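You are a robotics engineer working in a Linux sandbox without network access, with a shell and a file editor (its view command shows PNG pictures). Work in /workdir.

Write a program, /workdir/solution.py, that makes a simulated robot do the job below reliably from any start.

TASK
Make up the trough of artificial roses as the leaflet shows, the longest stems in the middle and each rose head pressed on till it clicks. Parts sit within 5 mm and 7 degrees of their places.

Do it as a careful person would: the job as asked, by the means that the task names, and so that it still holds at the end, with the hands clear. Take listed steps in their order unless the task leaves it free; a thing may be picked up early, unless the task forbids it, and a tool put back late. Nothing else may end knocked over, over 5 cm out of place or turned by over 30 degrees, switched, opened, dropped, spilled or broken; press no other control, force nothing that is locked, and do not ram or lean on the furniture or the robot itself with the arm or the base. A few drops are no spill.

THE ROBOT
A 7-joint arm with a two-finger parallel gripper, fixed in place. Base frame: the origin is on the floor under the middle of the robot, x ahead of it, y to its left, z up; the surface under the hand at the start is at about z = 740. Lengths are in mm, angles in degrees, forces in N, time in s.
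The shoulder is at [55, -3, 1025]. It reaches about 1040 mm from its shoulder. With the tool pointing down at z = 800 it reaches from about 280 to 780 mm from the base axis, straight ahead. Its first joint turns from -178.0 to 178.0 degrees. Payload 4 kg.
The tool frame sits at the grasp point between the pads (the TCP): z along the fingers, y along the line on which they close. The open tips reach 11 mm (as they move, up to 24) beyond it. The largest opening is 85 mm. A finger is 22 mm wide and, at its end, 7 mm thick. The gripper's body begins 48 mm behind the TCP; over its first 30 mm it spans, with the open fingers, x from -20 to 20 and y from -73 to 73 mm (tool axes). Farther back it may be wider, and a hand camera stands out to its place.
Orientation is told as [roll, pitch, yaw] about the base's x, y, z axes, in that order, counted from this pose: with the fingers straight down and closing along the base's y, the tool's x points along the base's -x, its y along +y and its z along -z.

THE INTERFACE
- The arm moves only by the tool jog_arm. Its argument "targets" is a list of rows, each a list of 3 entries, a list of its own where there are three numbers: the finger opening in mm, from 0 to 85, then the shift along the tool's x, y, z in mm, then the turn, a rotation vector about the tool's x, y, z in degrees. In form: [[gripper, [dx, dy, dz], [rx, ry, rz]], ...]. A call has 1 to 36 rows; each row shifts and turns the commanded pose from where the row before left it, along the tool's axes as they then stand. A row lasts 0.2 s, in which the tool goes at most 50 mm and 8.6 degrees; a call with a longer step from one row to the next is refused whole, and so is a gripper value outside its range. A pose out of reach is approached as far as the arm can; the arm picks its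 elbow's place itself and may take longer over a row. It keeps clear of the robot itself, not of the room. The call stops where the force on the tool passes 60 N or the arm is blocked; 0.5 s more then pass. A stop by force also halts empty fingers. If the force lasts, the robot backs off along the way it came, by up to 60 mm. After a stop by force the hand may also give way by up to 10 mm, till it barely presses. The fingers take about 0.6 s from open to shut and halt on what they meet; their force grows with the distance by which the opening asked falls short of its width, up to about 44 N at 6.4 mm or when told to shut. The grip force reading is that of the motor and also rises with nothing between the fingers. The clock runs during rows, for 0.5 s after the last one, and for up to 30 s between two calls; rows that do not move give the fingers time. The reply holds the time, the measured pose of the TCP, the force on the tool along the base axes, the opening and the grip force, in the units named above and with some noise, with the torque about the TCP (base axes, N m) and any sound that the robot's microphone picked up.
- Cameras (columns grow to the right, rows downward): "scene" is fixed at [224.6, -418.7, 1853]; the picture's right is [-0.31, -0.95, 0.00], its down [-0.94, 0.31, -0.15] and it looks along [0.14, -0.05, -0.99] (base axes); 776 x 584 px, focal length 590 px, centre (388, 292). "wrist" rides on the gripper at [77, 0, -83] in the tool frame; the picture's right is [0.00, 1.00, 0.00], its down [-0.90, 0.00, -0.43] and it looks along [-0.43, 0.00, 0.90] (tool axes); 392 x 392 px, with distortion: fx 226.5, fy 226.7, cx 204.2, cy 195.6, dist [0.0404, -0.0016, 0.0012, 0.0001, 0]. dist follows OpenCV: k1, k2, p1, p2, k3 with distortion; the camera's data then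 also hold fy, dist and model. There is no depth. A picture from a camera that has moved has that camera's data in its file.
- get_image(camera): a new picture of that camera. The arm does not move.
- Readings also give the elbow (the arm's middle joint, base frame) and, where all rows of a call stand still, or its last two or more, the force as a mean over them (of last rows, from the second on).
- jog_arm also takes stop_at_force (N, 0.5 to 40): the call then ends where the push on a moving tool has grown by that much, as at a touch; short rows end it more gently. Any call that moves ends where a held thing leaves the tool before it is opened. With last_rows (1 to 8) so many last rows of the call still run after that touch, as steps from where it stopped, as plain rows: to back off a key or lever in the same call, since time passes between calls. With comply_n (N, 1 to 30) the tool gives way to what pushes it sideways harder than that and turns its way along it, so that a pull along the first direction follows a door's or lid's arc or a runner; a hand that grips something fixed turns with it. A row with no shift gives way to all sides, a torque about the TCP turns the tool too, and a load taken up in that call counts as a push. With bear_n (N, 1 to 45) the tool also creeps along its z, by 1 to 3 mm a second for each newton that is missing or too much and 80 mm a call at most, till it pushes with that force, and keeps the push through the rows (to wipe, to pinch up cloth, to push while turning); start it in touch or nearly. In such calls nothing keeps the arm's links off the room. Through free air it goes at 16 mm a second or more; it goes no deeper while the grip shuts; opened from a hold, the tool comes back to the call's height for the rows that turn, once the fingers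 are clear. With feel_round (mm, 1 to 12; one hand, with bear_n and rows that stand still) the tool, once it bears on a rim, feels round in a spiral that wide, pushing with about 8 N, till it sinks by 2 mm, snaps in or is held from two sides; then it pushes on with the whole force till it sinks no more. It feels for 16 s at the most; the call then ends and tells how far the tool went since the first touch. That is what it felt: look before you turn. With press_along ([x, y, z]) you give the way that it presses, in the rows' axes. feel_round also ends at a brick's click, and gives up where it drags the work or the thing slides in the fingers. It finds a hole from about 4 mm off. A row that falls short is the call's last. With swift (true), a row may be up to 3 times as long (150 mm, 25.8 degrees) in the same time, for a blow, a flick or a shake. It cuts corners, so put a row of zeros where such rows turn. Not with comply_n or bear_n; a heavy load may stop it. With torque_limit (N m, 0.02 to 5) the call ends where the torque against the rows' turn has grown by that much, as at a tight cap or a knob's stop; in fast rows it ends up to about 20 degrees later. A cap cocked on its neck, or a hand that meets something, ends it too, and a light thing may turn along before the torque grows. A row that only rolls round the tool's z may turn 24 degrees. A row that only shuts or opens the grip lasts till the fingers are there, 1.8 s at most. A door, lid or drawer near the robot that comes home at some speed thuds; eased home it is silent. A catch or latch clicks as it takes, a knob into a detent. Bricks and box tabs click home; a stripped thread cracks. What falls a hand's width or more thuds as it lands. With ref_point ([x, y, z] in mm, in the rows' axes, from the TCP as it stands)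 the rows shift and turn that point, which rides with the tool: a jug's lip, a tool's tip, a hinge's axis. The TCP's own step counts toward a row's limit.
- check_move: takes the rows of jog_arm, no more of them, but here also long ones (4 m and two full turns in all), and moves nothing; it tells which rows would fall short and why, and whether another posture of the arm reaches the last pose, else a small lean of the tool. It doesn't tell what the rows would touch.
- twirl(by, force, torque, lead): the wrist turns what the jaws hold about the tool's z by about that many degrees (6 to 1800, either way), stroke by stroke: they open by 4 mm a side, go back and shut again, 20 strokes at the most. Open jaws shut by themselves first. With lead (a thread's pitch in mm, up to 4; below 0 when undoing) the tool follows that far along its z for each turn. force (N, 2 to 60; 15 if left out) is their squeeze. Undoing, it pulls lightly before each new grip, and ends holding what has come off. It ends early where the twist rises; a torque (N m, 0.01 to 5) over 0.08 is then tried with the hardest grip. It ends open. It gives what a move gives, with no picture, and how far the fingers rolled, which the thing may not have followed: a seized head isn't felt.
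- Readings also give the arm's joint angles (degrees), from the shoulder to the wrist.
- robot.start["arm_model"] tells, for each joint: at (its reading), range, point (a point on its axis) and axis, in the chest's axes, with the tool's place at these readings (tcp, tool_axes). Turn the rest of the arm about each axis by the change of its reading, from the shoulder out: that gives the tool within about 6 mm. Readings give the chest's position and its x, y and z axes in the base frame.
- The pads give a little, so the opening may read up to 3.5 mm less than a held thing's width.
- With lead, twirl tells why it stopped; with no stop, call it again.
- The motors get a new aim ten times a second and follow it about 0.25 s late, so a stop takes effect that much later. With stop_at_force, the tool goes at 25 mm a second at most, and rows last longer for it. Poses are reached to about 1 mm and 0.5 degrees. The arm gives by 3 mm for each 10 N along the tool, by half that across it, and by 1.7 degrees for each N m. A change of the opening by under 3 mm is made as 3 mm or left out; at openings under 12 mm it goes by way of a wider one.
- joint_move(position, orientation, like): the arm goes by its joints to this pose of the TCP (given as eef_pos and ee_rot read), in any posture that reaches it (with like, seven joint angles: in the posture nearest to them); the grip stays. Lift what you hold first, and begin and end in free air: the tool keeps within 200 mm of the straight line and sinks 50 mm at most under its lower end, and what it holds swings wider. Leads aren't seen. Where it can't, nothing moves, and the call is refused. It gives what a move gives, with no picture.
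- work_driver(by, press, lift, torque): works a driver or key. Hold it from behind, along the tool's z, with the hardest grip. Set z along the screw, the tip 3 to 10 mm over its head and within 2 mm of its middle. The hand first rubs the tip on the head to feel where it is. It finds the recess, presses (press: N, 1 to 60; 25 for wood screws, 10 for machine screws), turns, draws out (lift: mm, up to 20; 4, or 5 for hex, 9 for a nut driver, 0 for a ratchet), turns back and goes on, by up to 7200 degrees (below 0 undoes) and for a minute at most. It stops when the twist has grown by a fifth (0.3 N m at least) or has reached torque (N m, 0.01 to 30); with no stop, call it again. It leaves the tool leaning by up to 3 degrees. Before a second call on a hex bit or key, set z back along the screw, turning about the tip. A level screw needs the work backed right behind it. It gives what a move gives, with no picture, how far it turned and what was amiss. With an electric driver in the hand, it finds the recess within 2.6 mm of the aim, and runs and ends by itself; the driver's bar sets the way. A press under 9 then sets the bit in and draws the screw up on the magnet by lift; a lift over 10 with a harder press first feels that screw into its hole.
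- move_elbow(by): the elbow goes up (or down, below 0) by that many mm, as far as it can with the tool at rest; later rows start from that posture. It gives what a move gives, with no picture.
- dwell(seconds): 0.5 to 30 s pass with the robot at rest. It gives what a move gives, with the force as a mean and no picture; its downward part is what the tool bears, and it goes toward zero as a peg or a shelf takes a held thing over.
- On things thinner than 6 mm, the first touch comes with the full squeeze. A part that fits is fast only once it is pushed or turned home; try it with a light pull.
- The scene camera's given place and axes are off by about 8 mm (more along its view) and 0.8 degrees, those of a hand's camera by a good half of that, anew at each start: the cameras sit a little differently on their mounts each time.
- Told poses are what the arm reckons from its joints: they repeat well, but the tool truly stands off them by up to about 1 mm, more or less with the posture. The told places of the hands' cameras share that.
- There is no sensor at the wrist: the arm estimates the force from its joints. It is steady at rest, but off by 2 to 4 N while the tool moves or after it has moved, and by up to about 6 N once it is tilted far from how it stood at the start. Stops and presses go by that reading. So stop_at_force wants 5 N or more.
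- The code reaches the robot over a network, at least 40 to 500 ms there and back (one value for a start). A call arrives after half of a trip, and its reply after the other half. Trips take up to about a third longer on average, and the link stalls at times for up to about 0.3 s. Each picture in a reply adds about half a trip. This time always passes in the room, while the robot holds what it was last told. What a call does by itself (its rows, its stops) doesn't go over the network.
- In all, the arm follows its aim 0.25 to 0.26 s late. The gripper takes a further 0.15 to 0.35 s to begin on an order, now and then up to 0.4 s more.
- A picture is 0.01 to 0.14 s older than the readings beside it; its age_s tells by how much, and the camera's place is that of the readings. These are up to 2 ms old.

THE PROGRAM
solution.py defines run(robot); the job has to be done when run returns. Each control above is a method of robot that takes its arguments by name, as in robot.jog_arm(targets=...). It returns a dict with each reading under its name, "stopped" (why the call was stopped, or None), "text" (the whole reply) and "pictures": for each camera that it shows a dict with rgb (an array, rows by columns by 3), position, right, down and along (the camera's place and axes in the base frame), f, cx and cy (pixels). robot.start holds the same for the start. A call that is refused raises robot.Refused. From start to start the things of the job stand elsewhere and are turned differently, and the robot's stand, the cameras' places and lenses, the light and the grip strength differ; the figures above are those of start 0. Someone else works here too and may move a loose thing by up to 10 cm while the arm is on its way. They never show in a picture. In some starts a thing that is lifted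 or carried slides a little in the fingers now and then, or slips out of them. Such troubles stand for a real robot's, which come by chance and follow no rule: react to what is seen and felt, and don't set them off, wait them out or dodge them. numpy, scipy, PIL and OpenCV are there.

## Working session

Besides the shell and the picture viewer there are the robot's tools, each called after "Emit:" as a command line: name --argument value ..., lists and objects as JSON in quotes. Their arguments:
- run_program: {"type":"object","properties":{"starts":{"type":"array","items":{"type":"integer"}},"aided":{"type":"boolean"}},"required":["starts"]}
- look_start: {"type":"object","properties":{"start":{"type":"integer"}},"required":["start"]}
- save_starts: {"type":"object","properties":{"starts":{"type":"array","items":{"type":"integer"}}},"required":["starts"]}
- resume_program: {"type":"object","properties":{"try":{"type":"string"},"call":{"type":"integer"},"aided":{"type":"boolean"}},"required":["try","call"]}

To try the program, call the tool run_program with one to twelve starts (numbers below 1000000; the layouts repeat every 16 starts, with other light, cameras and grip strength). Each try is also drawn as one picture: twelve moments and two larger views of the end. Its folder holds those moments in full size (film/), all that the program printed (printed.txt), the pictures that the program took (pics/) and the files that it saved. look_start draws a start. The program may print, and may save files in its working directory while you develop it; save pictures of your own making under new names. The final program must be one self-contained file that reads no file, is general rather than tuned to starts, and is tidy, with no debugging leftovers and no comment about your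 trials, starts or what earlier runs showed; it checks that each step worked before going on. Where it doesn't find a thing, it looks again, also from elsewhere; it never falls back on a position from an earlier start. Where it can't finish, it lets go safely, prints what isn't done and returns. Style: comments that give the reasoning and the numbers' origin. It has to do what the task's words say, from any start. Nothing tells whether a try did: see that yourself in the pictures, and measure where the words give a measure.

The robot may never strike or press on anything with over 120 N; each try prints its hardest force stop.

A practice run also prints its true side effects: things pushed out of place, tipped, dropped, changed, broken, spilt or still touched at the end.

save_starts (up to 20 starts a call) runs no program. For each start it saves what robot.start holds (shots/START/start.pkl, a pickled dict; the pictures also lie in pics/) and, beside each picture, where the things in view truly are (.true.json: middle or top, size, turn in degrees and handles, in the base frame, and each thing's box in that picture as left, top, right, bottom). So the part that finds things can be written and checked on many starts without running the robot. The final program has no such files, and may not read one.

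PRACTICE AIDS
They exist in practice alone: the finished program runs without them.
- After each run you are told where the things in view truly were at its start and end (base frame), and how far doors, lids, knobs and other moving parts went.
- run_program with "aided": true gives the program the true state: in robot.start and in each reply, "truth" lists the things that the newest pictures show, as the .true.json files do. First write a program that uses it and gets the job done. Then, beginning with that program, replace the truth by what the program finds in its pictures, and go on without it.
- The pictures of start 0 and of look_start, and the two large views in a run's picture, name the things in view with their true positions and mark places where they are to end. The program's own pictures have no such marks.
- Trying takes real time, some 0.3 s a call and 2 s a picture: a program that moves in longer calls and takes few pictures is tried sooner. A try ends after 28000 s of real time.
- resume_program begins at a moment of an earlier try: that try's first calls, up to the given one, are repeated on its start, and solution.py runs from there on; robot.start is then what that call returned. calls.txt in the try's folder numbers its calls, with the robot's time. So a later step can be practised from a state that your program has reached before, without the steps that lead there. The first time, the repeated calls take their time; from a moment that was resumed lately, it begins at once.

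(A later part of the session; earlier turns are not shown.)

Emit:
run_program --starts '[120,121,11,119,122,123,124,126,127,128,129,130]' --aided true

```text
start 120: the program ran to its end; ended at 1334 s after 724 calls; force stops 0; side effects: none; picture: runs/032_start120/film.png
truly, at the start (base frame, mm): moss block middle [409.0, -344.0, 774.0], turned -150.0 degrees; moss block middle [448.0, -582.0, 774.0], turned -135.0 degrees; short stem middle [530.0, -112.0, 815.0], turned -135.0 degrees; medium stem middle [585.0, -167.0, 831.0], turned -135.0 degrees; long stem middle [717.0, -339.0, 764.0], turned 69.0 degrees; long stem middle [532.0, -219.0, 846.0], turned -135.0 degrees; medium stem middle [693.0, -235.0, 767.0], turned -20.0 degrees; short stem middle [477.0, -166.0, 815.0], turned -135.0 degrees; yellow rose head middle [219.0, -530.0, 787.0], turned -135.0 degrees; pink rose head middle [223.0, -640.0, 787.0], turned -135.0 degrees; white rose head middle [163.0, -474.0, 787.0], turned -135.0 degrees; white rose head middle [166.0, -583.0, 787.0], turned -135.0 degrees; pink rose head middle [110.0, -527.0, 787.0], turned -135.0 degrees; yellow rose head middle [276.0, -587.0, 787.0], turned -135.0 degrees; flower kit board middle [414.0, -414.0, 758.0], turned -135.0 degrees
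truly, at the end (base frame, mm): moss block middle [505.0, -396.0, 782.0], turned 45.0 degrees; moss block middle [395.0, -504.0, 782.0], turned -135.0 degrees; short stem middle [356.0, -538.0, 835.0], turned 34.0 degrees; medium stem middle [509.0, -394.0, 850.0], turned -61.0 degrees; long stem middle [428.0, -467.0, 865.0], turned 82.0 degrees; long stem middle [472.0, -432.0, 865.0], turned -74.0 degrees; medium stem middle [399.0, -504.0, 850.0], turned -72.0 degrees; short stem middle [540.0, -357.0, 835.0], turned 28.0 degrees; yellow rose head middle [542.0, -360.0, 910.0], turned -105.0 degrees; pink rose head middle [506.0, -396.0, 940.0], turned -75.0 degrees; white rose head middle [432.0, -468.0, 970.0], turned -90.0 degrees; white rose head middle [468.0, -434.0, 970.0], turned -90.0 degrees; pink rose head middle [396.0, -505.0, 940.0], turned -120.0 degrees; yellow rose head middle [359.0, -541.0, 910.0], turned -135.0 degrees; flower trough middle [450.0, -450.0, 772.0], turned -135.0 degrees; flower kit board middle [414.0, -414.0, 758.0], turned -135.0 degrees
The trough is made up.
pics 157 calls 724 cpu 58 wall 1705 clock 1325.6

start 121: the program ran to its end; ended at 1205 s after 661 calls; force stops 0; side effects: none; picture: runs/032_start121/film.png
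truly, at the start (base frame, mm): moss block middle [262.0, -520.0, 774.0], turned -143.0 degrees; moss block middle [501.0, -605.0, 772.0], turned -8.0 degrees; short stem middle [495.0, -140.0, 756.0], turned 45.0 degrees; medium stem middle [515.0, -237.0, 831.0], turned -135.0 degrees; long stem middle [519.0, -349.0, 845.0], turned -135.0 degrees; long stem middle [462.0, -290.0, 846.0], turned -135.0 degrees; medium stem middle [571.0, -294.0, 831.0], turned -135.0 degrees; short stem middle [406.0, -236.0, 815.0], turned -135.0 degrees; yellow rose head middle [148.0, -601.0, 787.0], turned -135.0 degrees; pink rose head middle [152.0, -711.0, 787.0], turned -135.0 degrees; white rose head middle [92.0, -544.0, 787.0], turned -135.0 degrees; white rose head middle [95.0, -654.0, 787.0], turned -135.0 degrees; pink rose head middle [39.0, -598.0, 787.0], turned -135.0 degrees; yellow rose head middle [205.0, -658.0, 787.0], turned -135.0 degrees; flower kit board middle [343.0, -484.0, 758.0], turned -135.0 degrees; flower trough middle [380.0, -521.0, 772.0], turned -135.0 degrees
truly, at the end (base frame, mm): moss block middle [434.0, -467.0, 782.0], turned 45.0 degrees; moss block middle [324.0, -577.0, 782.0], turned -135.0 degrees; short stem middle [290.0, -611.0, 835.0], turned -26.0 degrees; medium stem middle [327.0, -574.0, 850.0], turned -71.0 degrees; long stem middle [360.0, -544.0, 865.0], turned 163.0 degrees; long stem middle [397.0, -508.0, 865.0], turned 168.0 degrees; medium stem middle [433.0, -471.0, 850.0], turned 162.0 degrees; short stem middle [467.0, -427.0, 835.0], turned 38.0 degrees; yellow rose head middle [288.0, -614.0, 910.0], turned -135.0 degrees; pink rose head middle [434.0, -467.0, 940.0], turned -48.0 degrees; white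 rose head middle [397.0, -504.0, 970.0], turned -90.0 degrees; white rose head middle [360.0, -539.0, 970.0], turned -90.0 degrees; pink rose head middle [322.0, -573.0, 940.0], turned -120.0 degrees; yellow rose head middle [470.0, -430.0, 910.0], turned -135.0 degrees; flower trough middle [379.0, -521.0, 772.0], turned -135.0 degrees; flower kit board middle [343.0, -484.0, 758.0], turned -135.0 degrees
The trough is made up.
pics 147 calls 661 cpu 42 wall 1514 clock 1196.2

start 11: the program ran to its end; ended at 1047 s after 649 calls; force stops 0; side effects: none; picture: runs/032_start11/film.png
truly, at the start (base frame, mm): moss block middle [370.0, -204.0, 774.0], turned -62.0 degrees; moss block middle [539.0, -431.0, 770.0], turned -127.0 degrees; short stem middle [459.0, -42.0, 815.0], turned -135.0 degrees; medium stem middle [515.0, -96.0, 831.0], turned -135.0 degrees; long stem middle [519.0, -208.0, 845.0], turned -135.0 degrees; long stem middle [462.0, -149.0, 846.0], turned -135.0 degrees; medium stem middle [571.0, -153.0, 831.0], turned -135.0 degrees; short stem middle [406.0, -95.0, 815.0], turned -135.0 degrees; yellow rose head middle [148.0, -460.0, 787.0], turned -135.0 degrees; pink rose head middle [152.0, -569.0, 787.0], turned -135.0 degrees; white rose head middle [92.0, -403.0, 787.0], turned -135.0 degrees; white rose head middle [95.0, -513.0, 787.0], turned -135.0 degrees; pink rose head middle [39.0, -456.0, 787.0], turned -135.0 degrees; yellow rose head middle [205.0, -516.0, 787.0], turned -135.0 degrees; flower kit board middle [343.0, -343.0, 758.0], turned -135.0 degrees; flower trough middle [380.0, -380.0, 772.0], turned -135.0 degrees
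truly, at the end (base frame, mm): moss block middle [434.0, -325.0, 782.0], turned -135.0 degrees; moss block middle [324.0, -435.0, 782.0], turned -135.0 degrees; short stem middle [469.0, -285.0, 835.0], turned 30.0 degrees; medium stem middle [322.0, -432.0, 850.0], turned 37.0 degrees; long stem middle [358.0, -397.0, 865.0], turned 54.0 degrees; long stem middle [402.0, -361.0, 865.0], turned -85.0 degrees; medium stem middle [432.0, -329.0, 850.0], turned 153.0 degrees; short stem middle [286.0, -468.0, 835.0], turned 31.0 degrees; yellow rose head middle [288.0, -471.0, 910.0], turned -90.0 degrees; pink rose head middle [325.0, -434.0, 940.0], turned -105.0 degrees; white rose head middle [361.0, -399.0, 970.0], turned -90.0 degrees; white rose head middle [398.0, -362.0, 970.0], turned -105.0 degrees; pink rose head middle [434.0, -325.0, 940.0], turned -90.0 degrees; yellow rose head middle [471.0, -288.0, 910.0], turned -120.0 degrees; flower trough middle [380.0, -379.0, 772.0], turned -135.0 degrees; flower kit board middle [343.0, -343.0, 758.0], turned -135.0 degrees
The trough is made up.
pics 147 calls 649 cpu 42 wall 1482 clock 1042.7

start 119: the program ran to its end; ended at 1209 s after 664 calls; force stops 0; side effects: none; picture: runs/032_start119/film.png
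truly, at the start (base frame, mm): moss block middle [244.0, -385.0, 774.0], turned -114.0 degrees; moss block middle [377.0, -582.0, 774.0], turned -135.0 degrees; short stem middle [459.0, -113.0, 815.0], turned -135.0 degrees; medium stem middle [515.0, -167.0, 831.0], turned -135.0 degrees; long stem middle [519.0, -279.0, 845.0], turned -135.0 degrees; long stem middle [462.0, -219.0, 846.0], turned -135.0 degrees; medium stem middle [571.0, -223.0, 831.0], turned -135.0 degrees; short stem middle [406.0, -166.0, 815.0], turned -135.0 degrees; yellow rose head middle [148.0, -530.0, 787.0], turned -135.0 degrees; pink rose head middle [152.0, -640.0, 787.0], turned -135.0 degrees; white rose head middle [92.0, -474.0, 787.0], turned -135.0 degrees; white rose head middle [95.0, -583.0, 787.0], turned -135.0 degrees; pink rose head middle [39.0, -527.0, 787.0], turned -135.0 degrees; yellow rose head middle [205.0, -587.0, 787.0], turned -135.0 degrees; flower kit board middle [343.0, -414.0, 758.0], turned -135.0 degrees; flower trough middle [380.0, -451.0, 772.0], turned -135.0 degrees
truly, at the end (base frame, mm): moss block middle [324.0, -505.0, 782.0], turned -136.0 degrees; moss block middle [434.0, -396.0, 782.0], turned -135.0 degrees; short stem middle [285.0, -544.0, 835.0], turned 150.0 degrees; medium stem middle [322.0, -509.0, 850.0], turned 153.0 degrees; long stem middle [396.0, -429.0, 865.0], turned 33.0 degrees; long stem middle [359.0, -473.0, 865.0], turned 154.0 degrees; medium stem middle [439.0, -396.0, 850.0], turned -85.0 degrees; short stem middle [468.0, -358.0, 835.0], turned 44.0 degrees; yellow rose head middle [287.0, -541.0, 910.0], turned -90.0 degrees; pink rose head middle [435.0, -397.0, 940.0], turned -104.0 degrees; white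 rose head middle [360.0, -469.0, 970.0], turned -90.0 degrees; white rose head middle [398.0, -432.0, 970.0], turned -105.0 degrees; pink rose head middle [324.0, -505.0, 940.0], turned -105.0 degrees; yellow rose head middle [471.0, -360.0, 910.0], turned -105.0 degrees; flower trough middle [379.0, -449.0, 772.0], turned -135.0 degrees; flower kit board middle [343.0, -414.0, 758.0], turned -135.0 degrees
The trough is made up.
pics 144 calls 664 cpu 55 wall 1539 clock 1202.5

start 122: the program ran to its end; ended at 1476 s after 863 calls; force stops 0; side effects: none; picture: runs/032_start122/film.png
truly, at the start (base frame, mm): moss block middle [432.0, -5.0, 774.0], turned -96.0 degrees; moss block middle [628.0, -195.0, 774.0], turned -90.0 degrees; short stem middle [354.0, 195.0, 815.0], turned -90.0 degrees; medium stem middle [432.0, 196.0, 831.0], turned -90.0 degrees; long stem middle [633.0, 169.0, 764.0], turned 111.0 degrees; long stem middle [431.0, 122.0, 846.0], turned -90.0 degrees; medium stem middle [512.0, 196.0, 831.0], turned -90.0 degrees; short stem middle [354.0, 120.0, 815.0], turned -90.0 degrees; yellow rose head middle [430.0, -320.0, 787.0], turned -90.0 degrees; pink rose head middle [510.0, -395.0, 787.0], turned -90.0 degrees; white rose head middle [350.0, -320.0, 787.0], turned -90.0 degrees; white rose head middle [430.0, -395.0, 787.0], turned -90.0 degrees; pink rose head middle [350.0, -395.0, 787.0], turned -90.0 degrees; yellow rose head middle [510.0, -320.0, 787.0], turned -90.0 degrees; flower kit board middle [485.0, -100.0, 758.0], turned -90.0 degrees; flower trough middle [537.0, -100.0, 772.0], turned -90.0 degrees
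truly, at the end (base frame, mm): moss block middle [538.0, -22.0, 782.0], turned -90.0 degrees; moss block middle [537.0, -177.0, 782.0], turned -90.0 degrees; short stem middle [536.0, 27.0, 835.0], turned 153.0 degrees; medium stem middle [536.0, -25.0, 850.0], turned 150.0 degrees; long stem middle [534.0, -127.0, 865.0], turned 123.0 degrees; medium stem middle [542.0, -178.0, 850.0], turned -90.0 degrees; short stem middle [534.0, -226.0, 835.0], turned 60.0 degrees; yellow rose head middle [538.0, -228.0, 910.0], turned -90.0 degrees; pink rose head middle [538.0, -22.0, 940.0], turned -60.0 degrees; white rose head middle [538.0, -73.0, 970.0], turned -30.0 degrees; white rose head middle [538.0, -125.0, 970.0], turned 0.0 degrees; pink rose head middle [538.0, -178.0, 940.0], turned -46.0 degrees; yellow rose head middle [538.0, 30.0, 910.0], turned -75.0 degrees; flower trough middle [537.0, -100.0, 772.0], turned -90.0 degrees; flower kit board middle [485.0, -100.0, 758.0], turned -90.0 degrees
Setback: the moss block is not where it was.
Setback: the fingers did not close on the moss block.
The trough is made up.
pics 203 calls 863 cpu 104 wall 1893 clock 1467.5

start 123: the program ran to its end; ended at 936 s after 616 calls; force stops 0; side effects: none; picture: runs/032_start123/film.png
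truly, at the start (base frame, mm): moss block middle [370.0, -204.0, 774.0], turned -62.0 degrees; moss block middle [539.0, -431.0, 770.0], turned -127.0 degrees; short stem middle [459.0, -42.0, 815.0], turned -135.0 degrees; medium stem middle [515.0, -96.0, 831.0], turned -135.0 degrees; long stem middle [519.0, -208.0, 845.0], turned -135.0 degrees; long stem middle [462.0, -149.0, 846.0], turned -135.0 degrees; medium stem middle [571.0, -153.0, 831.0], turned -135.0 degrees; short stem middle [406.0, -95.0, 815.0], turned -135.0 degrees; yellow rose head middle [148.0, -460.0, 787.0], turned -135.0 degrees; pink rose head middle [152.0, -569.0, 787.0], turned -135.0 degrees; white rose head middle [92.0, -403.0, 787.0], turned -135.0 degrees; white rose head middle [95.0, -513.0, 787.0], turned -135.0 degrees; pink rose head middle [39.0, -456.0, 787.0], turned -135.0 degrees; yellow rose head middle [205.0, -516.0, 787.0], turned -135.0 degrees
truly, at the end (base frame, mm): moss block middle [435.0, -326.0, 782.0], turned -135.0 degrees; moss block middle [325.0, -435.0, 782.0], turned -135.0 degrees; short stem middle [287.0, -475.0, 835.0], turned 154.0 degrees; medium stem middle [323.0, -432.0, 850.0], turned 30.0 degrees; long stem middle [359.0, -402.0, 865.0], turned 151.0 degrees; long stem middle [397.0, -359.0, 865.0], turned 31.0 degrees; medium stem middle [433.0, -330.0, 850.0], turned 156.0 degrees; short stem middle [469.0, -286.0, 835.0], turned 44.0 degrees; yellow rose head middle [288.0, -472.0, 910.0], turned -91.0 degrees; pink rose head middle [434.0, -326.0, 940.0], turned -120.0 degrees; white rose head middle [361.0, -398.0, 970.0], turned -90.0 degrees; white rose head middle [399.0, -362.0, 970.0], turned -120.0 degrees; pink rose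 head middle [325.0, -435.0, 940.0], turned -120.0 degrees; yellow rose head middle [472.0, -289.0, 910.0], turned -135.0 degrees; flower trough middle [380.0, -380.0, 772.0], turned -135.0 degrees; flower kit board middle [343.0, -343.0, 758.0], turned -135.0 degrees
The trough is made up.
pics 141 calls 616 cpu 46 wall 1312 clock 929.9

start 124: the program ran to its end; ended at 1420 s after 880 calls; force stops 0; side effects: none; picture: runs/032_start124/film.png
truly, at the start (base frame, mm): moss block middle [566.0, -464.0, 770.0], turned -131.0 degrees; moss block middle [377.0, -582.0, 774.0], turned -135.0 degrees; short stem middle [459.0, -112.0, 815.0], turned -135.0 degrees; medium stem middle [515.0, -167.0, 831.0], turned -135.0 degrees; long stem middle [665.0, -261.0, 758.0], turned -91.0 degrees; long stem middle [549.0, -237.0, 783.0], turned 103.0 degrees; medium stem middle [637.0, -170.0, 754.0], turned -85.0 degrees; short stem middle [379.0, -217.0, 765.0], turned 73.0 degrees; yellow rose head middle [148.0, -530.0, 787.0], turned -135.0 degrees; pink rose head middle [152.0, -640.0, 787.0], turned -135.0 degrees; white rose head middle [92.0, -474.0, 787.0], turned -135.0 degrees; white rose head middle [95.0, -583.0, 787.0], turned -135.0 degrees; pink rose head middle [39.0, -527.0, 787.0], turned -135.0 degrees; yellow rose head middle [205.0, -587.0, 787.0], turned -135.0 degrees; flower kit board middle [343.0, -414.0, 758.0], turned -135.0 degrees; flower trough middle [380.0, -451.0, 772.0], turned -135.0 degrees
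truly, at the end (base frame, mm): moss block middle [325.0, -504.0, 782.0], turned 45.0 degrees; moss block middle [433.0, -396.0, 782.0], turned -135.0 degrees; short stem middle [474.0, -360.0, 835.0], turned -88.0 degrees; medium stem middle [437.0, -397.0, 850.0], turned -91.0 degrees; long stem middle [400.0, -431.0, 865.0], turned -56.0 degrees; long stem middle [357.0, -467.0, 865.0], turned 79.0 degrees; medium stem middle [326.0, -509.0, 850.0], turned -168.0 degrees; short stem middle [292.0, -540.0, 835.0], turned -63.0 degrees; yellow rose head middle [289.0, -541.0, 910.0], turned -90.0 degrees; pink rose head middle [434.0, -397.0, 940.0], turned -105.0 degrees; white rose head middle [361.0, -467.0, 970.0], turned -90.0 degrees; white rose head middle [397.0, -433.0, 970.0], turned -105.0 degrees; pink rose head middle [324.0, -505.0, 940.0], turned -134.0 degrees; yellow rose head middle [470.0, -360.0, 910.0], turned -105.0 degrees; flower trough middle [379.0, -450.0, 772.0], turned -135.0 degrees; flower kit board middle [343.0, -414.0, 758.0], turned -135.0 degrees
Setback: the moss block is not where it was.
The trough is made up.
pics 189 calls 880 cpu 132 wall 2047 clock 1413.7

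start 126: the program ran to its end; ended at 1108 s after 695 calls; force stops 0; side effects: none; picture: runs/032_start126/film.png
truly, at the start (base frame, mm): moss block middle [360.0, -336.0, 774.0], turned 153.0 degrees; moss block middle [625.0, -512.0, 770.0], turned 173.0 degrees; short stem middle [530.0, -112.0, 815.0], turned -135.0 degrees; medium stem middle [585.0, -167.0, 831.0], turned -135.0 degrees; long stem middle [593.0, -280.0, 845.0], turned -79.0 degrees; long stem middle [538.0, -276.0, 759.0], turned -139.0 degrees; medium stem middle [642.0, -223.0, 831.0], turned -135.0 degrees; short stem middle [477.0, -166.0, 815.0], turned -135.0 degrees; yellow rose head middle [219.0, -530.0, 787.0], turned -135.0 degrees; pink rose head middle [223.0, -640.0, 787.0], turned -135.0 degrees; white rose head middle [163.0, -474.0, 787.0], turned -135.0 degrees; white rose head middle [166.0, -583.0, 787.0], turned -135.0 degrees; pink rose head middle [110.0, -527.0, 787.0], turned -135.0 degrees; yellow rose head middle [276.0, -587.0, 787.0], turned -135.0 degrees; flower trough middle [450.0, -450.0, 772.0], turned -135.0 degrees; flower kit board middle [414.0, -414.0, 758.0], turned -135.0 degrees
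truly, at the end (base frame, mm): moss block middle [505.0, -396.0, 782.0], turned 45.0 degrees; moss block middle [396.0, -504.0, 782.0], turned 45.0 degrees; short stem middle [357.0, -537.0, 835.0], turned 33.0 degrees; medium stem middle [509.0, -395.0, 850.0], turned -73.0 degrees; long stem middle [466.0, -436.0, 865.0], turned 147.0 degrees; long stem middle [435.0, -466.0, 865.0], turned -51.0 degrees; medium stem middle [393.0, -507.0, 850.0], turned 145.0 degrees; short stem middle [540.0, -356.0, 835.0], turned 32.0 degrees; yellow rose head middle [359.0, -540.0, 910.0], turned 29.0 degrees; pink rose head middle [395.0, -504.0, 940.0], turned -91.0 degrees; white rose head middle [432.0, -468.0, 970.0], turned -90.0 degrees; white rose head middle [468.0, -432.0, 970.0], turned -90.0 degrees; pink rose head middle [505.0, -396.0, 940.0], turned -105.0 degrees; yellow rose head middle [542.0, -359.0, 910.0], turned -75.0 degrees; flower trough middle [450.0, -450.0, 772.0], turned -135.0 degrees; flower kit board middle [414.0, -414.0, 758.0], turned -135.0 degrees
The trough is made up.
pics 156 calls 695 cpu 60 wall 1586 clock 1102.1

start 127: the program ran to its end; ended at 914 s after 628 calls; force stops 0; side effects: none; picture: runs/032_start127/film.png
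truly, at the start (base frame, mm): moss block middle [375.0, -320.0, 774.0], turned 8.0 degrees; moss block middle [620.0, -484.0, 772.0], turned -40.0 degrees; short stem middle [565.0, -77.0, 815.0], turned -135.0 degrees; medium stem middle [621.0, -131.0, 831.0], turned -135.0 degrees; long stem middle [625.0, -243.0, 845.0], turned -135.0 degrees; long stem middle [568.0, -184.0, 846.0], turned -135.0 degrees; medium stem middle [677.0, -188.0, 831.0], turned -135.0 degrees; short stem middle [512.0, -130.0, 815.0], turned -135.0 degrees; yellow rose head middle [254.0, -495.0, 787.0], turned -135.0 degrees; pink rose head middle [258.0, -605.0, 787.0], turned -135.0 degrees; white rose head middle [198.0, -438.0, 787.0], turned -135.0 degrees; white rose head middle [201.0, -548.0, 787.0], turned -135.0 degrees; pink rose head middle [145.0, -491.0, 787.0], turned -135.0 degrees; yellow rose head middle [311.0, -552.0, 787.0], turned -135.0 degrees
truly, at the end (base frame, mm): moss block middle [540.0, -361.0, 782.0], turned -135.0 degrees; moss block middle [430.0, -470.0, 782.0], turned -135.0 degrees; short stem middle [577.0, -329.0, 835.0], turned -176.0 degrees; medium stem middle [434.0, -470.0, 850.0], turned -89.0 degrees; long stem middle [504.0, -402.0, 865.0], turned -173.0 degrees; long stem middle [470.0, -433.0, 865.0], turned -75.0 degrees; medium stem middle [541.0, -365.0, 850.0], turned -168.0 degrees; short stem middle [391.0, -504.0, 835.0], turned 41.0 degrees; yellow rose head middle [576.0, -325.0, 910.0], turned 15.0 degrees; pink rose head middle [540.0, -362.0, 940.0], turned -90.0 degrees; white rose head middle [504.0, -398.0, 970.0], turned -90.0 degrees; white rose head middle [467.0, -434.0, 970.0], turned -90.0 degrees; pink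 rose head middle [431.0, -470.0, 940.0], turned -105.0 degrees; yellow rose head middle [394.0, -507.0, 910.0], turned -135.0 degrees; flower trough middle [485.0, -415.0, 772.0], turned -135.0 degrees; flower kit board middle [449.0, -378.0, 758.0], turned -135.0 degrees
The trough is made up.
pics 144 calls 628 cpu 43 wall 1297 clock 908.8

start 128: the program ran to its end; ended at 1203 s after 726 calls; force stops 0; side effects: none; picture: runs/032_start128/film.png
truly, at the start (base frame, mm): moss block middle [416.0, -408.0, 774.0], turned -107.0 degrees; moss block middle [447.0, -653.0, 774.0], turned -135.0 degrees; short stem middle [530.0, -183.0, 815.0], turned -135.0 degrees; medium stem middle [585.0, -237.0, 831.0], turned -135.0 degrees; long stem middle [590.0, -349.0, 845.0], turned -135.0 degrees; long stem middle [532.0, -290.0, 846.0], turned -135.0 degrees; medium stem middle [642.0, -294.0, 831.0], turned -135.0 degrees; short stem middle [476.0, -236.0, 815.0], turned -135.0 degrees; yellow rose head middle [219.0, -601.0, 787.0], turned -135.0 degrees; pink rose head middle [223.0, -711.0, 787.0], turned -135.0 degrees; white rose head middle [163.0, -545.0, 787.0], turned -135.0 degrees; white rose head middle [166.0, -654.0, 787.0], turned -135.0 degrees; pink rose head middle [109.0, -598.0, 787.0], turned -135.0 degrees; yellow rose head middle [276.0, -658.0, 787.0], turned -135.0 degrees; flower kit board middle [414.0, -484.0, 758.0], turned -135.0 degrees; flower trough middle [450.0, -521.0, 772.0], turned -135.0 degrees
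truly, at the end (base frame, mm): moss block middle [503.0, -466.0, 782.0], turned -135.0 degrees; moss block middle [394.0, -575.0, 782.0], turned -135.0 degrees; short stem middle [355.0, -610.0, 835.0], turned 61.0 degrees; medium stem middle [397.0, -573.0, 850.0], turned -46.0 degrees; long stem middle [462.0, -503.0, 865.0], turned 95.0 degrees; long stem middle [433.0, -536.0, 865.0], turned -28.0 degrees; medium stem middle [508.0, -466.0, 850.0], turned -91.0 degrees; short stem middle [536.0, -431.0, 835.0], turned 117.0 degrees; yellow rose head middle [540.0, -429.0, 910.0], turned -120.0 degrees; pink rose head middle [504.0, -466.0, 940.0], turned -136.0 degrees; white rose head middle [431.0, -539.0, 970.0], turned 60.0 degrees; white rose head middle [466.0, -502.0, 970.0], turned -90.0 degrees; pink rose head middle [395.0, -576.0, 940.0], turned -90.0 degrees; yellow rose head middle [358.0, -611.0, 910.0], turned -135.0 degrees; flower kit board middle [413.0, -484.0, 758.0], turned -135.0 degrees; flower trough middle [450.0, -521.0, 772.0], turned -135.0 degrees
The trough is made up.
pics 154 calls 726 cpu 58 wall 1661 clock 1197.9

start 129: the program ran to its end; ended at 1258 s after 852 calls; force stops 0; side effects: none; picture: runs/032_start129/film.png
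truly, at the start (base frame, mm): moss block middle [582.0, -377.0, 774.0], turned -135.0 degrees; moss block middle [448.0, -511.0, 774.0], turned -135.0 degrees; short stem middle [530.0, -42.0, 815.0], turned -135.0 degrees; medium stem middle [585.0, -96.0, 831.0], turned -135.0 degrees; long stem middle [590.0, -208.0, 845.0], turned -135.0 degrees; long stem middle [533.0, -151.0, 845.0], turned -135.0 degrees; medium stem middle [642.0, -152.0, 831.0], turned -135.0 degrees; short stem middle [477.0, -95.0, 815.0], turned -135.0 degrees; yellow rose head middle [219.0, -460.0, 787.0], turned -135.0 degrees; pink rose head middle [223.0, -569.0, 787.0], turned -135.0 degrees; white rose head middle [163.0, -403.0, 787.0], turned -135.0 degrees; white rose head middle [166.0, -513.0, 787.0], turned -135.0 degrees; pink rose head middle [110.0, -456.0, 787.0], turned -135.0 degrees; yellow rose head middle [276.0, -516.0, 787.0], turned -135.0 degrees; flower trough middle [450.0, -380.0, 772.0], turned -135.0 degrees; flower kit board middle [414.0, -343.0, 758.0], turned -135.0 degrees
truly, at the end (base frame, mm): moss block middle [504.0, -324.0, 782.0], turned -135.0 degrees; moss block middle [394.0, -435.0, 782.0], turned -135.0 degrees; short stem middle [355.0, -473.0, 836.0], turned 144.0 degrees; medium stem middle [397.0, -438.0, 850.0], turned -134.0 degrees; long stem middle [465.0, -364.0, 865.0], turned 147.0 degrees; long stem middle [428.0, -394.0, 865.0], turned 31.0 degrees; medium stem middle [502.0, -328.0, 850.0], turned 149.0 degrees; short stem middle [537.0, -285.0, 835.0], turned 48.0 degrees; yellow rose head middle [540.0, -288.0, 910.0], turned 0.0 degrees; pink rose head middle [394.0, -435.0, 940.0], turned -105.0 degrees; white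 rose head middle [431.0, -396.0, 970.0], turned -90.0 degrees; white rose head middle [467.0, -361.0, 970.0], turned -91.0 degrees; pink rose head middle [504.0, -325.0, 940.0], turned -105.0 degrees; yellow rose head middle [356.0, -468.0, 910.0], turned -121.0 degrees; flower trough middle [449.0, -379.0, 772.0], turned -135.0 degrees; flower kit board middle [414.0, -343.0, 758.0], turned -135.0 degrees
Setback: a move ended early: stopped in row 4: the held thing left the tool; the commanded pose is now the measured one.
The trough is made up.
pics 188 calls 852 cpu 82 wall 1686 clock 1250.7

start 130: the program ran to its end; ended at 547 s after 415 calls; force stops 0; side effects: none; picture: runs/032_start130/film.png
truly, at the start (base frame, mm): moss block middle [472.0, -214.0, 774.0], turned 24.0 degrees; moss block middle [683.0, -510.0, 765.0], turned -119.0 degrees; short stem middle [600.0, -42.0, 815.0], turned -135.0 degrees; medium stem middle [656.0, -96.0, 831.0], turned -135.0 degrees; long stem middle [660.0, -208.0, 845.0], turned -135.0 degrees; long stem middle [603.0, -149.0, 846.0], turned -135.0 degrees; medium stem middle [713.0, -153.0, 831.0], turned -135.0 degrees; short stem middle [547.0, -95.0, 815.0], turned -135.0 degrees; yellow rose head middle [290.0, -460.0, 787.0], turned -135.0 degrees; pink rose head middle [293.0, -569.0, 787.0], turned -135.0 degrees; white rose head middle [233.0, -403.0, 787.0], turned -135.0 degrees; white rose head middle [237.0, -513.0, 787.0], turned -135.0 degrees; pink rose head middle [180.0, -456.0, 787.0], turned -135.0 degrees; yellow rose head middle [346.0, -516.0, 787.0], turned -135.0 degrees
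truly, at the end (base frame, mm): moss block middle [599.0, -309.0, 820.0], turned -88.0 degrees; moss block middle [683.0, -510.0, 765.0], turned -119.0 degrees; short stem middle [600.0, -42.0, 815.0], turned -135.0 degrees; medium stem middle [656.0, -96.0, 831.0], turned -135.0 degrees; long stem middle [660.0, -208.0, 845.0], turned -135.0 degrees; long stem middle [603.0, -149.0, 846.0], turned -135.0 degrees; medium stem middle [713.0, -153.0, 831.0], turned -135.0 degrees; short stem middle [547.0, -95.0, 815.0], turned -135.0 degrees; yellow rose head middle [290.0, -460.0, 787.0], turned -135.0 degrees; pink rose head middle [293.0, -569.0, 787.0], turned -135.0 degrees; white rose head middle [233.0, -403.0, 787.0], turned -135.0 degrees; white rose head middle [237.0, -513.0, 787.0], turned -135.0 degrees; pink rose head middle [180.0, -456.0, 787.0], turned -135.0 degrees; yellow rose head middle [346.0, -516.0, 787.0], turned -135.0 degrees
Setback: a move ended early: stopped in row 19: the held thing left the tool; the commanded pose is now the measured one.
Setback: there is no place to look from.
Setback: the trough is not to be seen.
Setback: there is no place to look from.
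Setback: there is no place to look from.
Setback: there is no place to look from.
Not done: moss block, moss block, short stem, short stem, medium stem, medium stem, long stem, long stem, yellow rose head, yellow rose head, pink rose head, pink rose head, white rose head, white rose head, the check of rose 1, the check of rose 2, the check of rose 3, the check of rose 4, the check of rose 5, the check of rose 6.
pics 118 calls 415 cpu 49 wall 710 clock 540.1
```

```bash
cd /workdir; cut -c1-230 runs/032_start130/notes.txt | tail -70; for s in 120 121 11 119 122 123 124 126 127 128 129 130; do echo $s $(grep -c joint_move runs/032_start$s/calls.txt); done | tr '\n' ';'
```

```text
    white rose head err[ -3.8 -11.8  -0.5] t0.0/0 
    white rose head err[ 0.1 -2.5 -0.5] t0.0/0 
    yellow rose head err[ 0.8 -5.3 -0.5] t0.0/0 
    yellow rose head err[ 5.6  0.7 -0.5] t0.0/0
[149|p44] PRINT Setback: there is no place to look from.
[222|p63] survey table 739.5 zeros [ 0.    0.03 -0.04 -0.02  0.06 -0.02  0.  ] missing ['moss block'] 
    trough err[-0.   0.2 -0.5] t0.0/0 
    moss block err[1.  0.8 0.3] t2.8/0 
    medium stem err[-2.6  3.9 -1. ] t1.7/2 
    long stem err[-2.2  3.9 -0.9] t1.6/2 
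    long stem err[-2.1  3.4  0.1] t0.3/0 
    medium stem err[-2.4  3.4 -0.9] t1.6/2 
    short stem err[-2.   3.9  0.1] t0.2/0 
    short stem err[-2.3  3.6  0. ] t0.2/0 
    pink rose head err[-6.4 -1.1 -0.5] t0.0/0 
    pink rose head err[-0.6 -3.8 -0.5] t0.0/0 
    white rose head err[ -3.8 -11.8  -0.5] t0.0/0 
    white rose head err[ 0.1 -2.5 -0.5] t0.0/0 
    yellow rose head err[ 0.8 -5.3 -0.5] t0.0/0 
    yellow rose head err[ 5.6  0.7 -0.5] t0.0/0
[222|p63] PRINT Setback: the trough is not to be seen.
[290|p81] survey table 739.5 zeros [ 0.    0.03 -0.04 -0.02  0.06 -0.02  0.  ] missing ['moss block'] 
    trough err[-0.   0.2 -0.5] t0.0/0 
    moss block err[1.  0.8 0.3] t2.8/0 
    medium stem err[-2.6  3.9 -1. ] t1.7/2 
    long stem err[-2.2  3.9 -0.9] t1.6/2 
    long stem err[-2.1  3.4  0.1] t0.3/0 
    medium stem err[-2.4  3.4 -0.9] t1.6/2 
    short stem err[-2.   3.9  0.1] t0.2/0 
    short stem err[-2.3  3.6  0. ] t0.2/0 
    pink rose head err[-6.4 -1.1 -0.5] t0.0/0 
    pink rose head err[-0.6 -3.8 -0.5] t0.0/0 
    white rose head err[ -3.8 -11.8  -0.5] t0.0/0 
    white rose head err[ 0.1 -2.5 -0.5] t0.0/0 
    yellow rose head err[ 0.8 -5.3 -0.5] t0.0/0 
    yellow rose head err[ 5.6  0.7 -0.5] t0.0/0
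[290|p81] PRINT Setback: there is no place to look from.
[350|p99] survey table 739.5 zeros [ 0.    0.03 -0.04 -0.02  0.06 -0.02  0.  ] missing ['moss block'] 
    trough err[-0.   0.2 -0.5] t0.0/0 
    moss block err[1.  0.8 0.3] t2.8/0 
    medium stem err[-2.6  3.9 -1. ] t1.7/2 
    long stem err[-2.2  3.9 -0.9] t1.6/2 
    long stem err[-2.1  3.4  0.1] t0.3/0 
    medium stem err[-2.4  3.4 -0.9] t1.6/2 
    short stem err[-2.   3.9  0.1] t0.2/0 
    short stem err[-2.3  3.6  0. ] t0.2/0 
    pink rose head err[-6.4 -1.1 -0.5] t0.0/0 
    pink rose head err[-0.6 -3.8 -0.5] t0.0/0 
    white rose head err[ -3.8 -11.8  -0.5] t0.0/0 
    white rose head err[ 0.1 -2.5 -0.5] t0.0/0 
    yellow rose head err[ 0.8 -5.3 -0.5] t0.0/0 
    yellow rose head err[ 5.6  0.7 -0.5] t0.0/0
[350|p99] PRINT Setback: there is no place to look from.
[412|p117] survey table 739.5 zeros [ 0.    0.03 -0.04 -0.02  0.06 -0.02  0.  ] missing ['moss block'] 
    trough err[-0.   0.2 -0.5] t0.0/0 
    moss block err[1.  0.8 0.3] t2.8/0 
    medium stem err[-2.6  3.9 -1. ] t1.7/2 
    long stem err[-2.2  3.9 -0.9] t1.6/2 
    long stem err[-2.1  3.4  0.1] t0.3/0 
    medium stem err[-2.4  3.4 -0.9] t1.6/2 
    short stem err[-2.   3.9  0.1] t0.2/0 
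    short stem err[-2.3  3.6  0. ] t0.2/0 
    pink rose head err[-6.4 -1.1 -0.5] t0.0/0 
    pink rose head err[-0.6 -3.8 -0.5] t0.0/0 
    white rose head err[ -3.8 -11.8  -0.5] t0.0/0 
    white rose head err[ 0.1 -2.5 -0.5] t0.0/0 
    yellow rose head err[ 0.8 -5.3 -0.5] t0.0/0 
    yellow rose head err[ 5.6  0.7 -0.5] t0.0/0
[412|p117] PRINT Setback: there is no place to look from.
[415|p117] PRINT Not done: moss block, moss block, short stem, short stem, medium stem, medium stem, long stem, long stem, yellow rose head, yellow rose head, pink rose head, pink rose head, white rose head, white rose head, the c
120 12;121 0;11 6;119 0;122 0;123 0;124 6;126 0;127 0;128 0;129 0;130 0;
```

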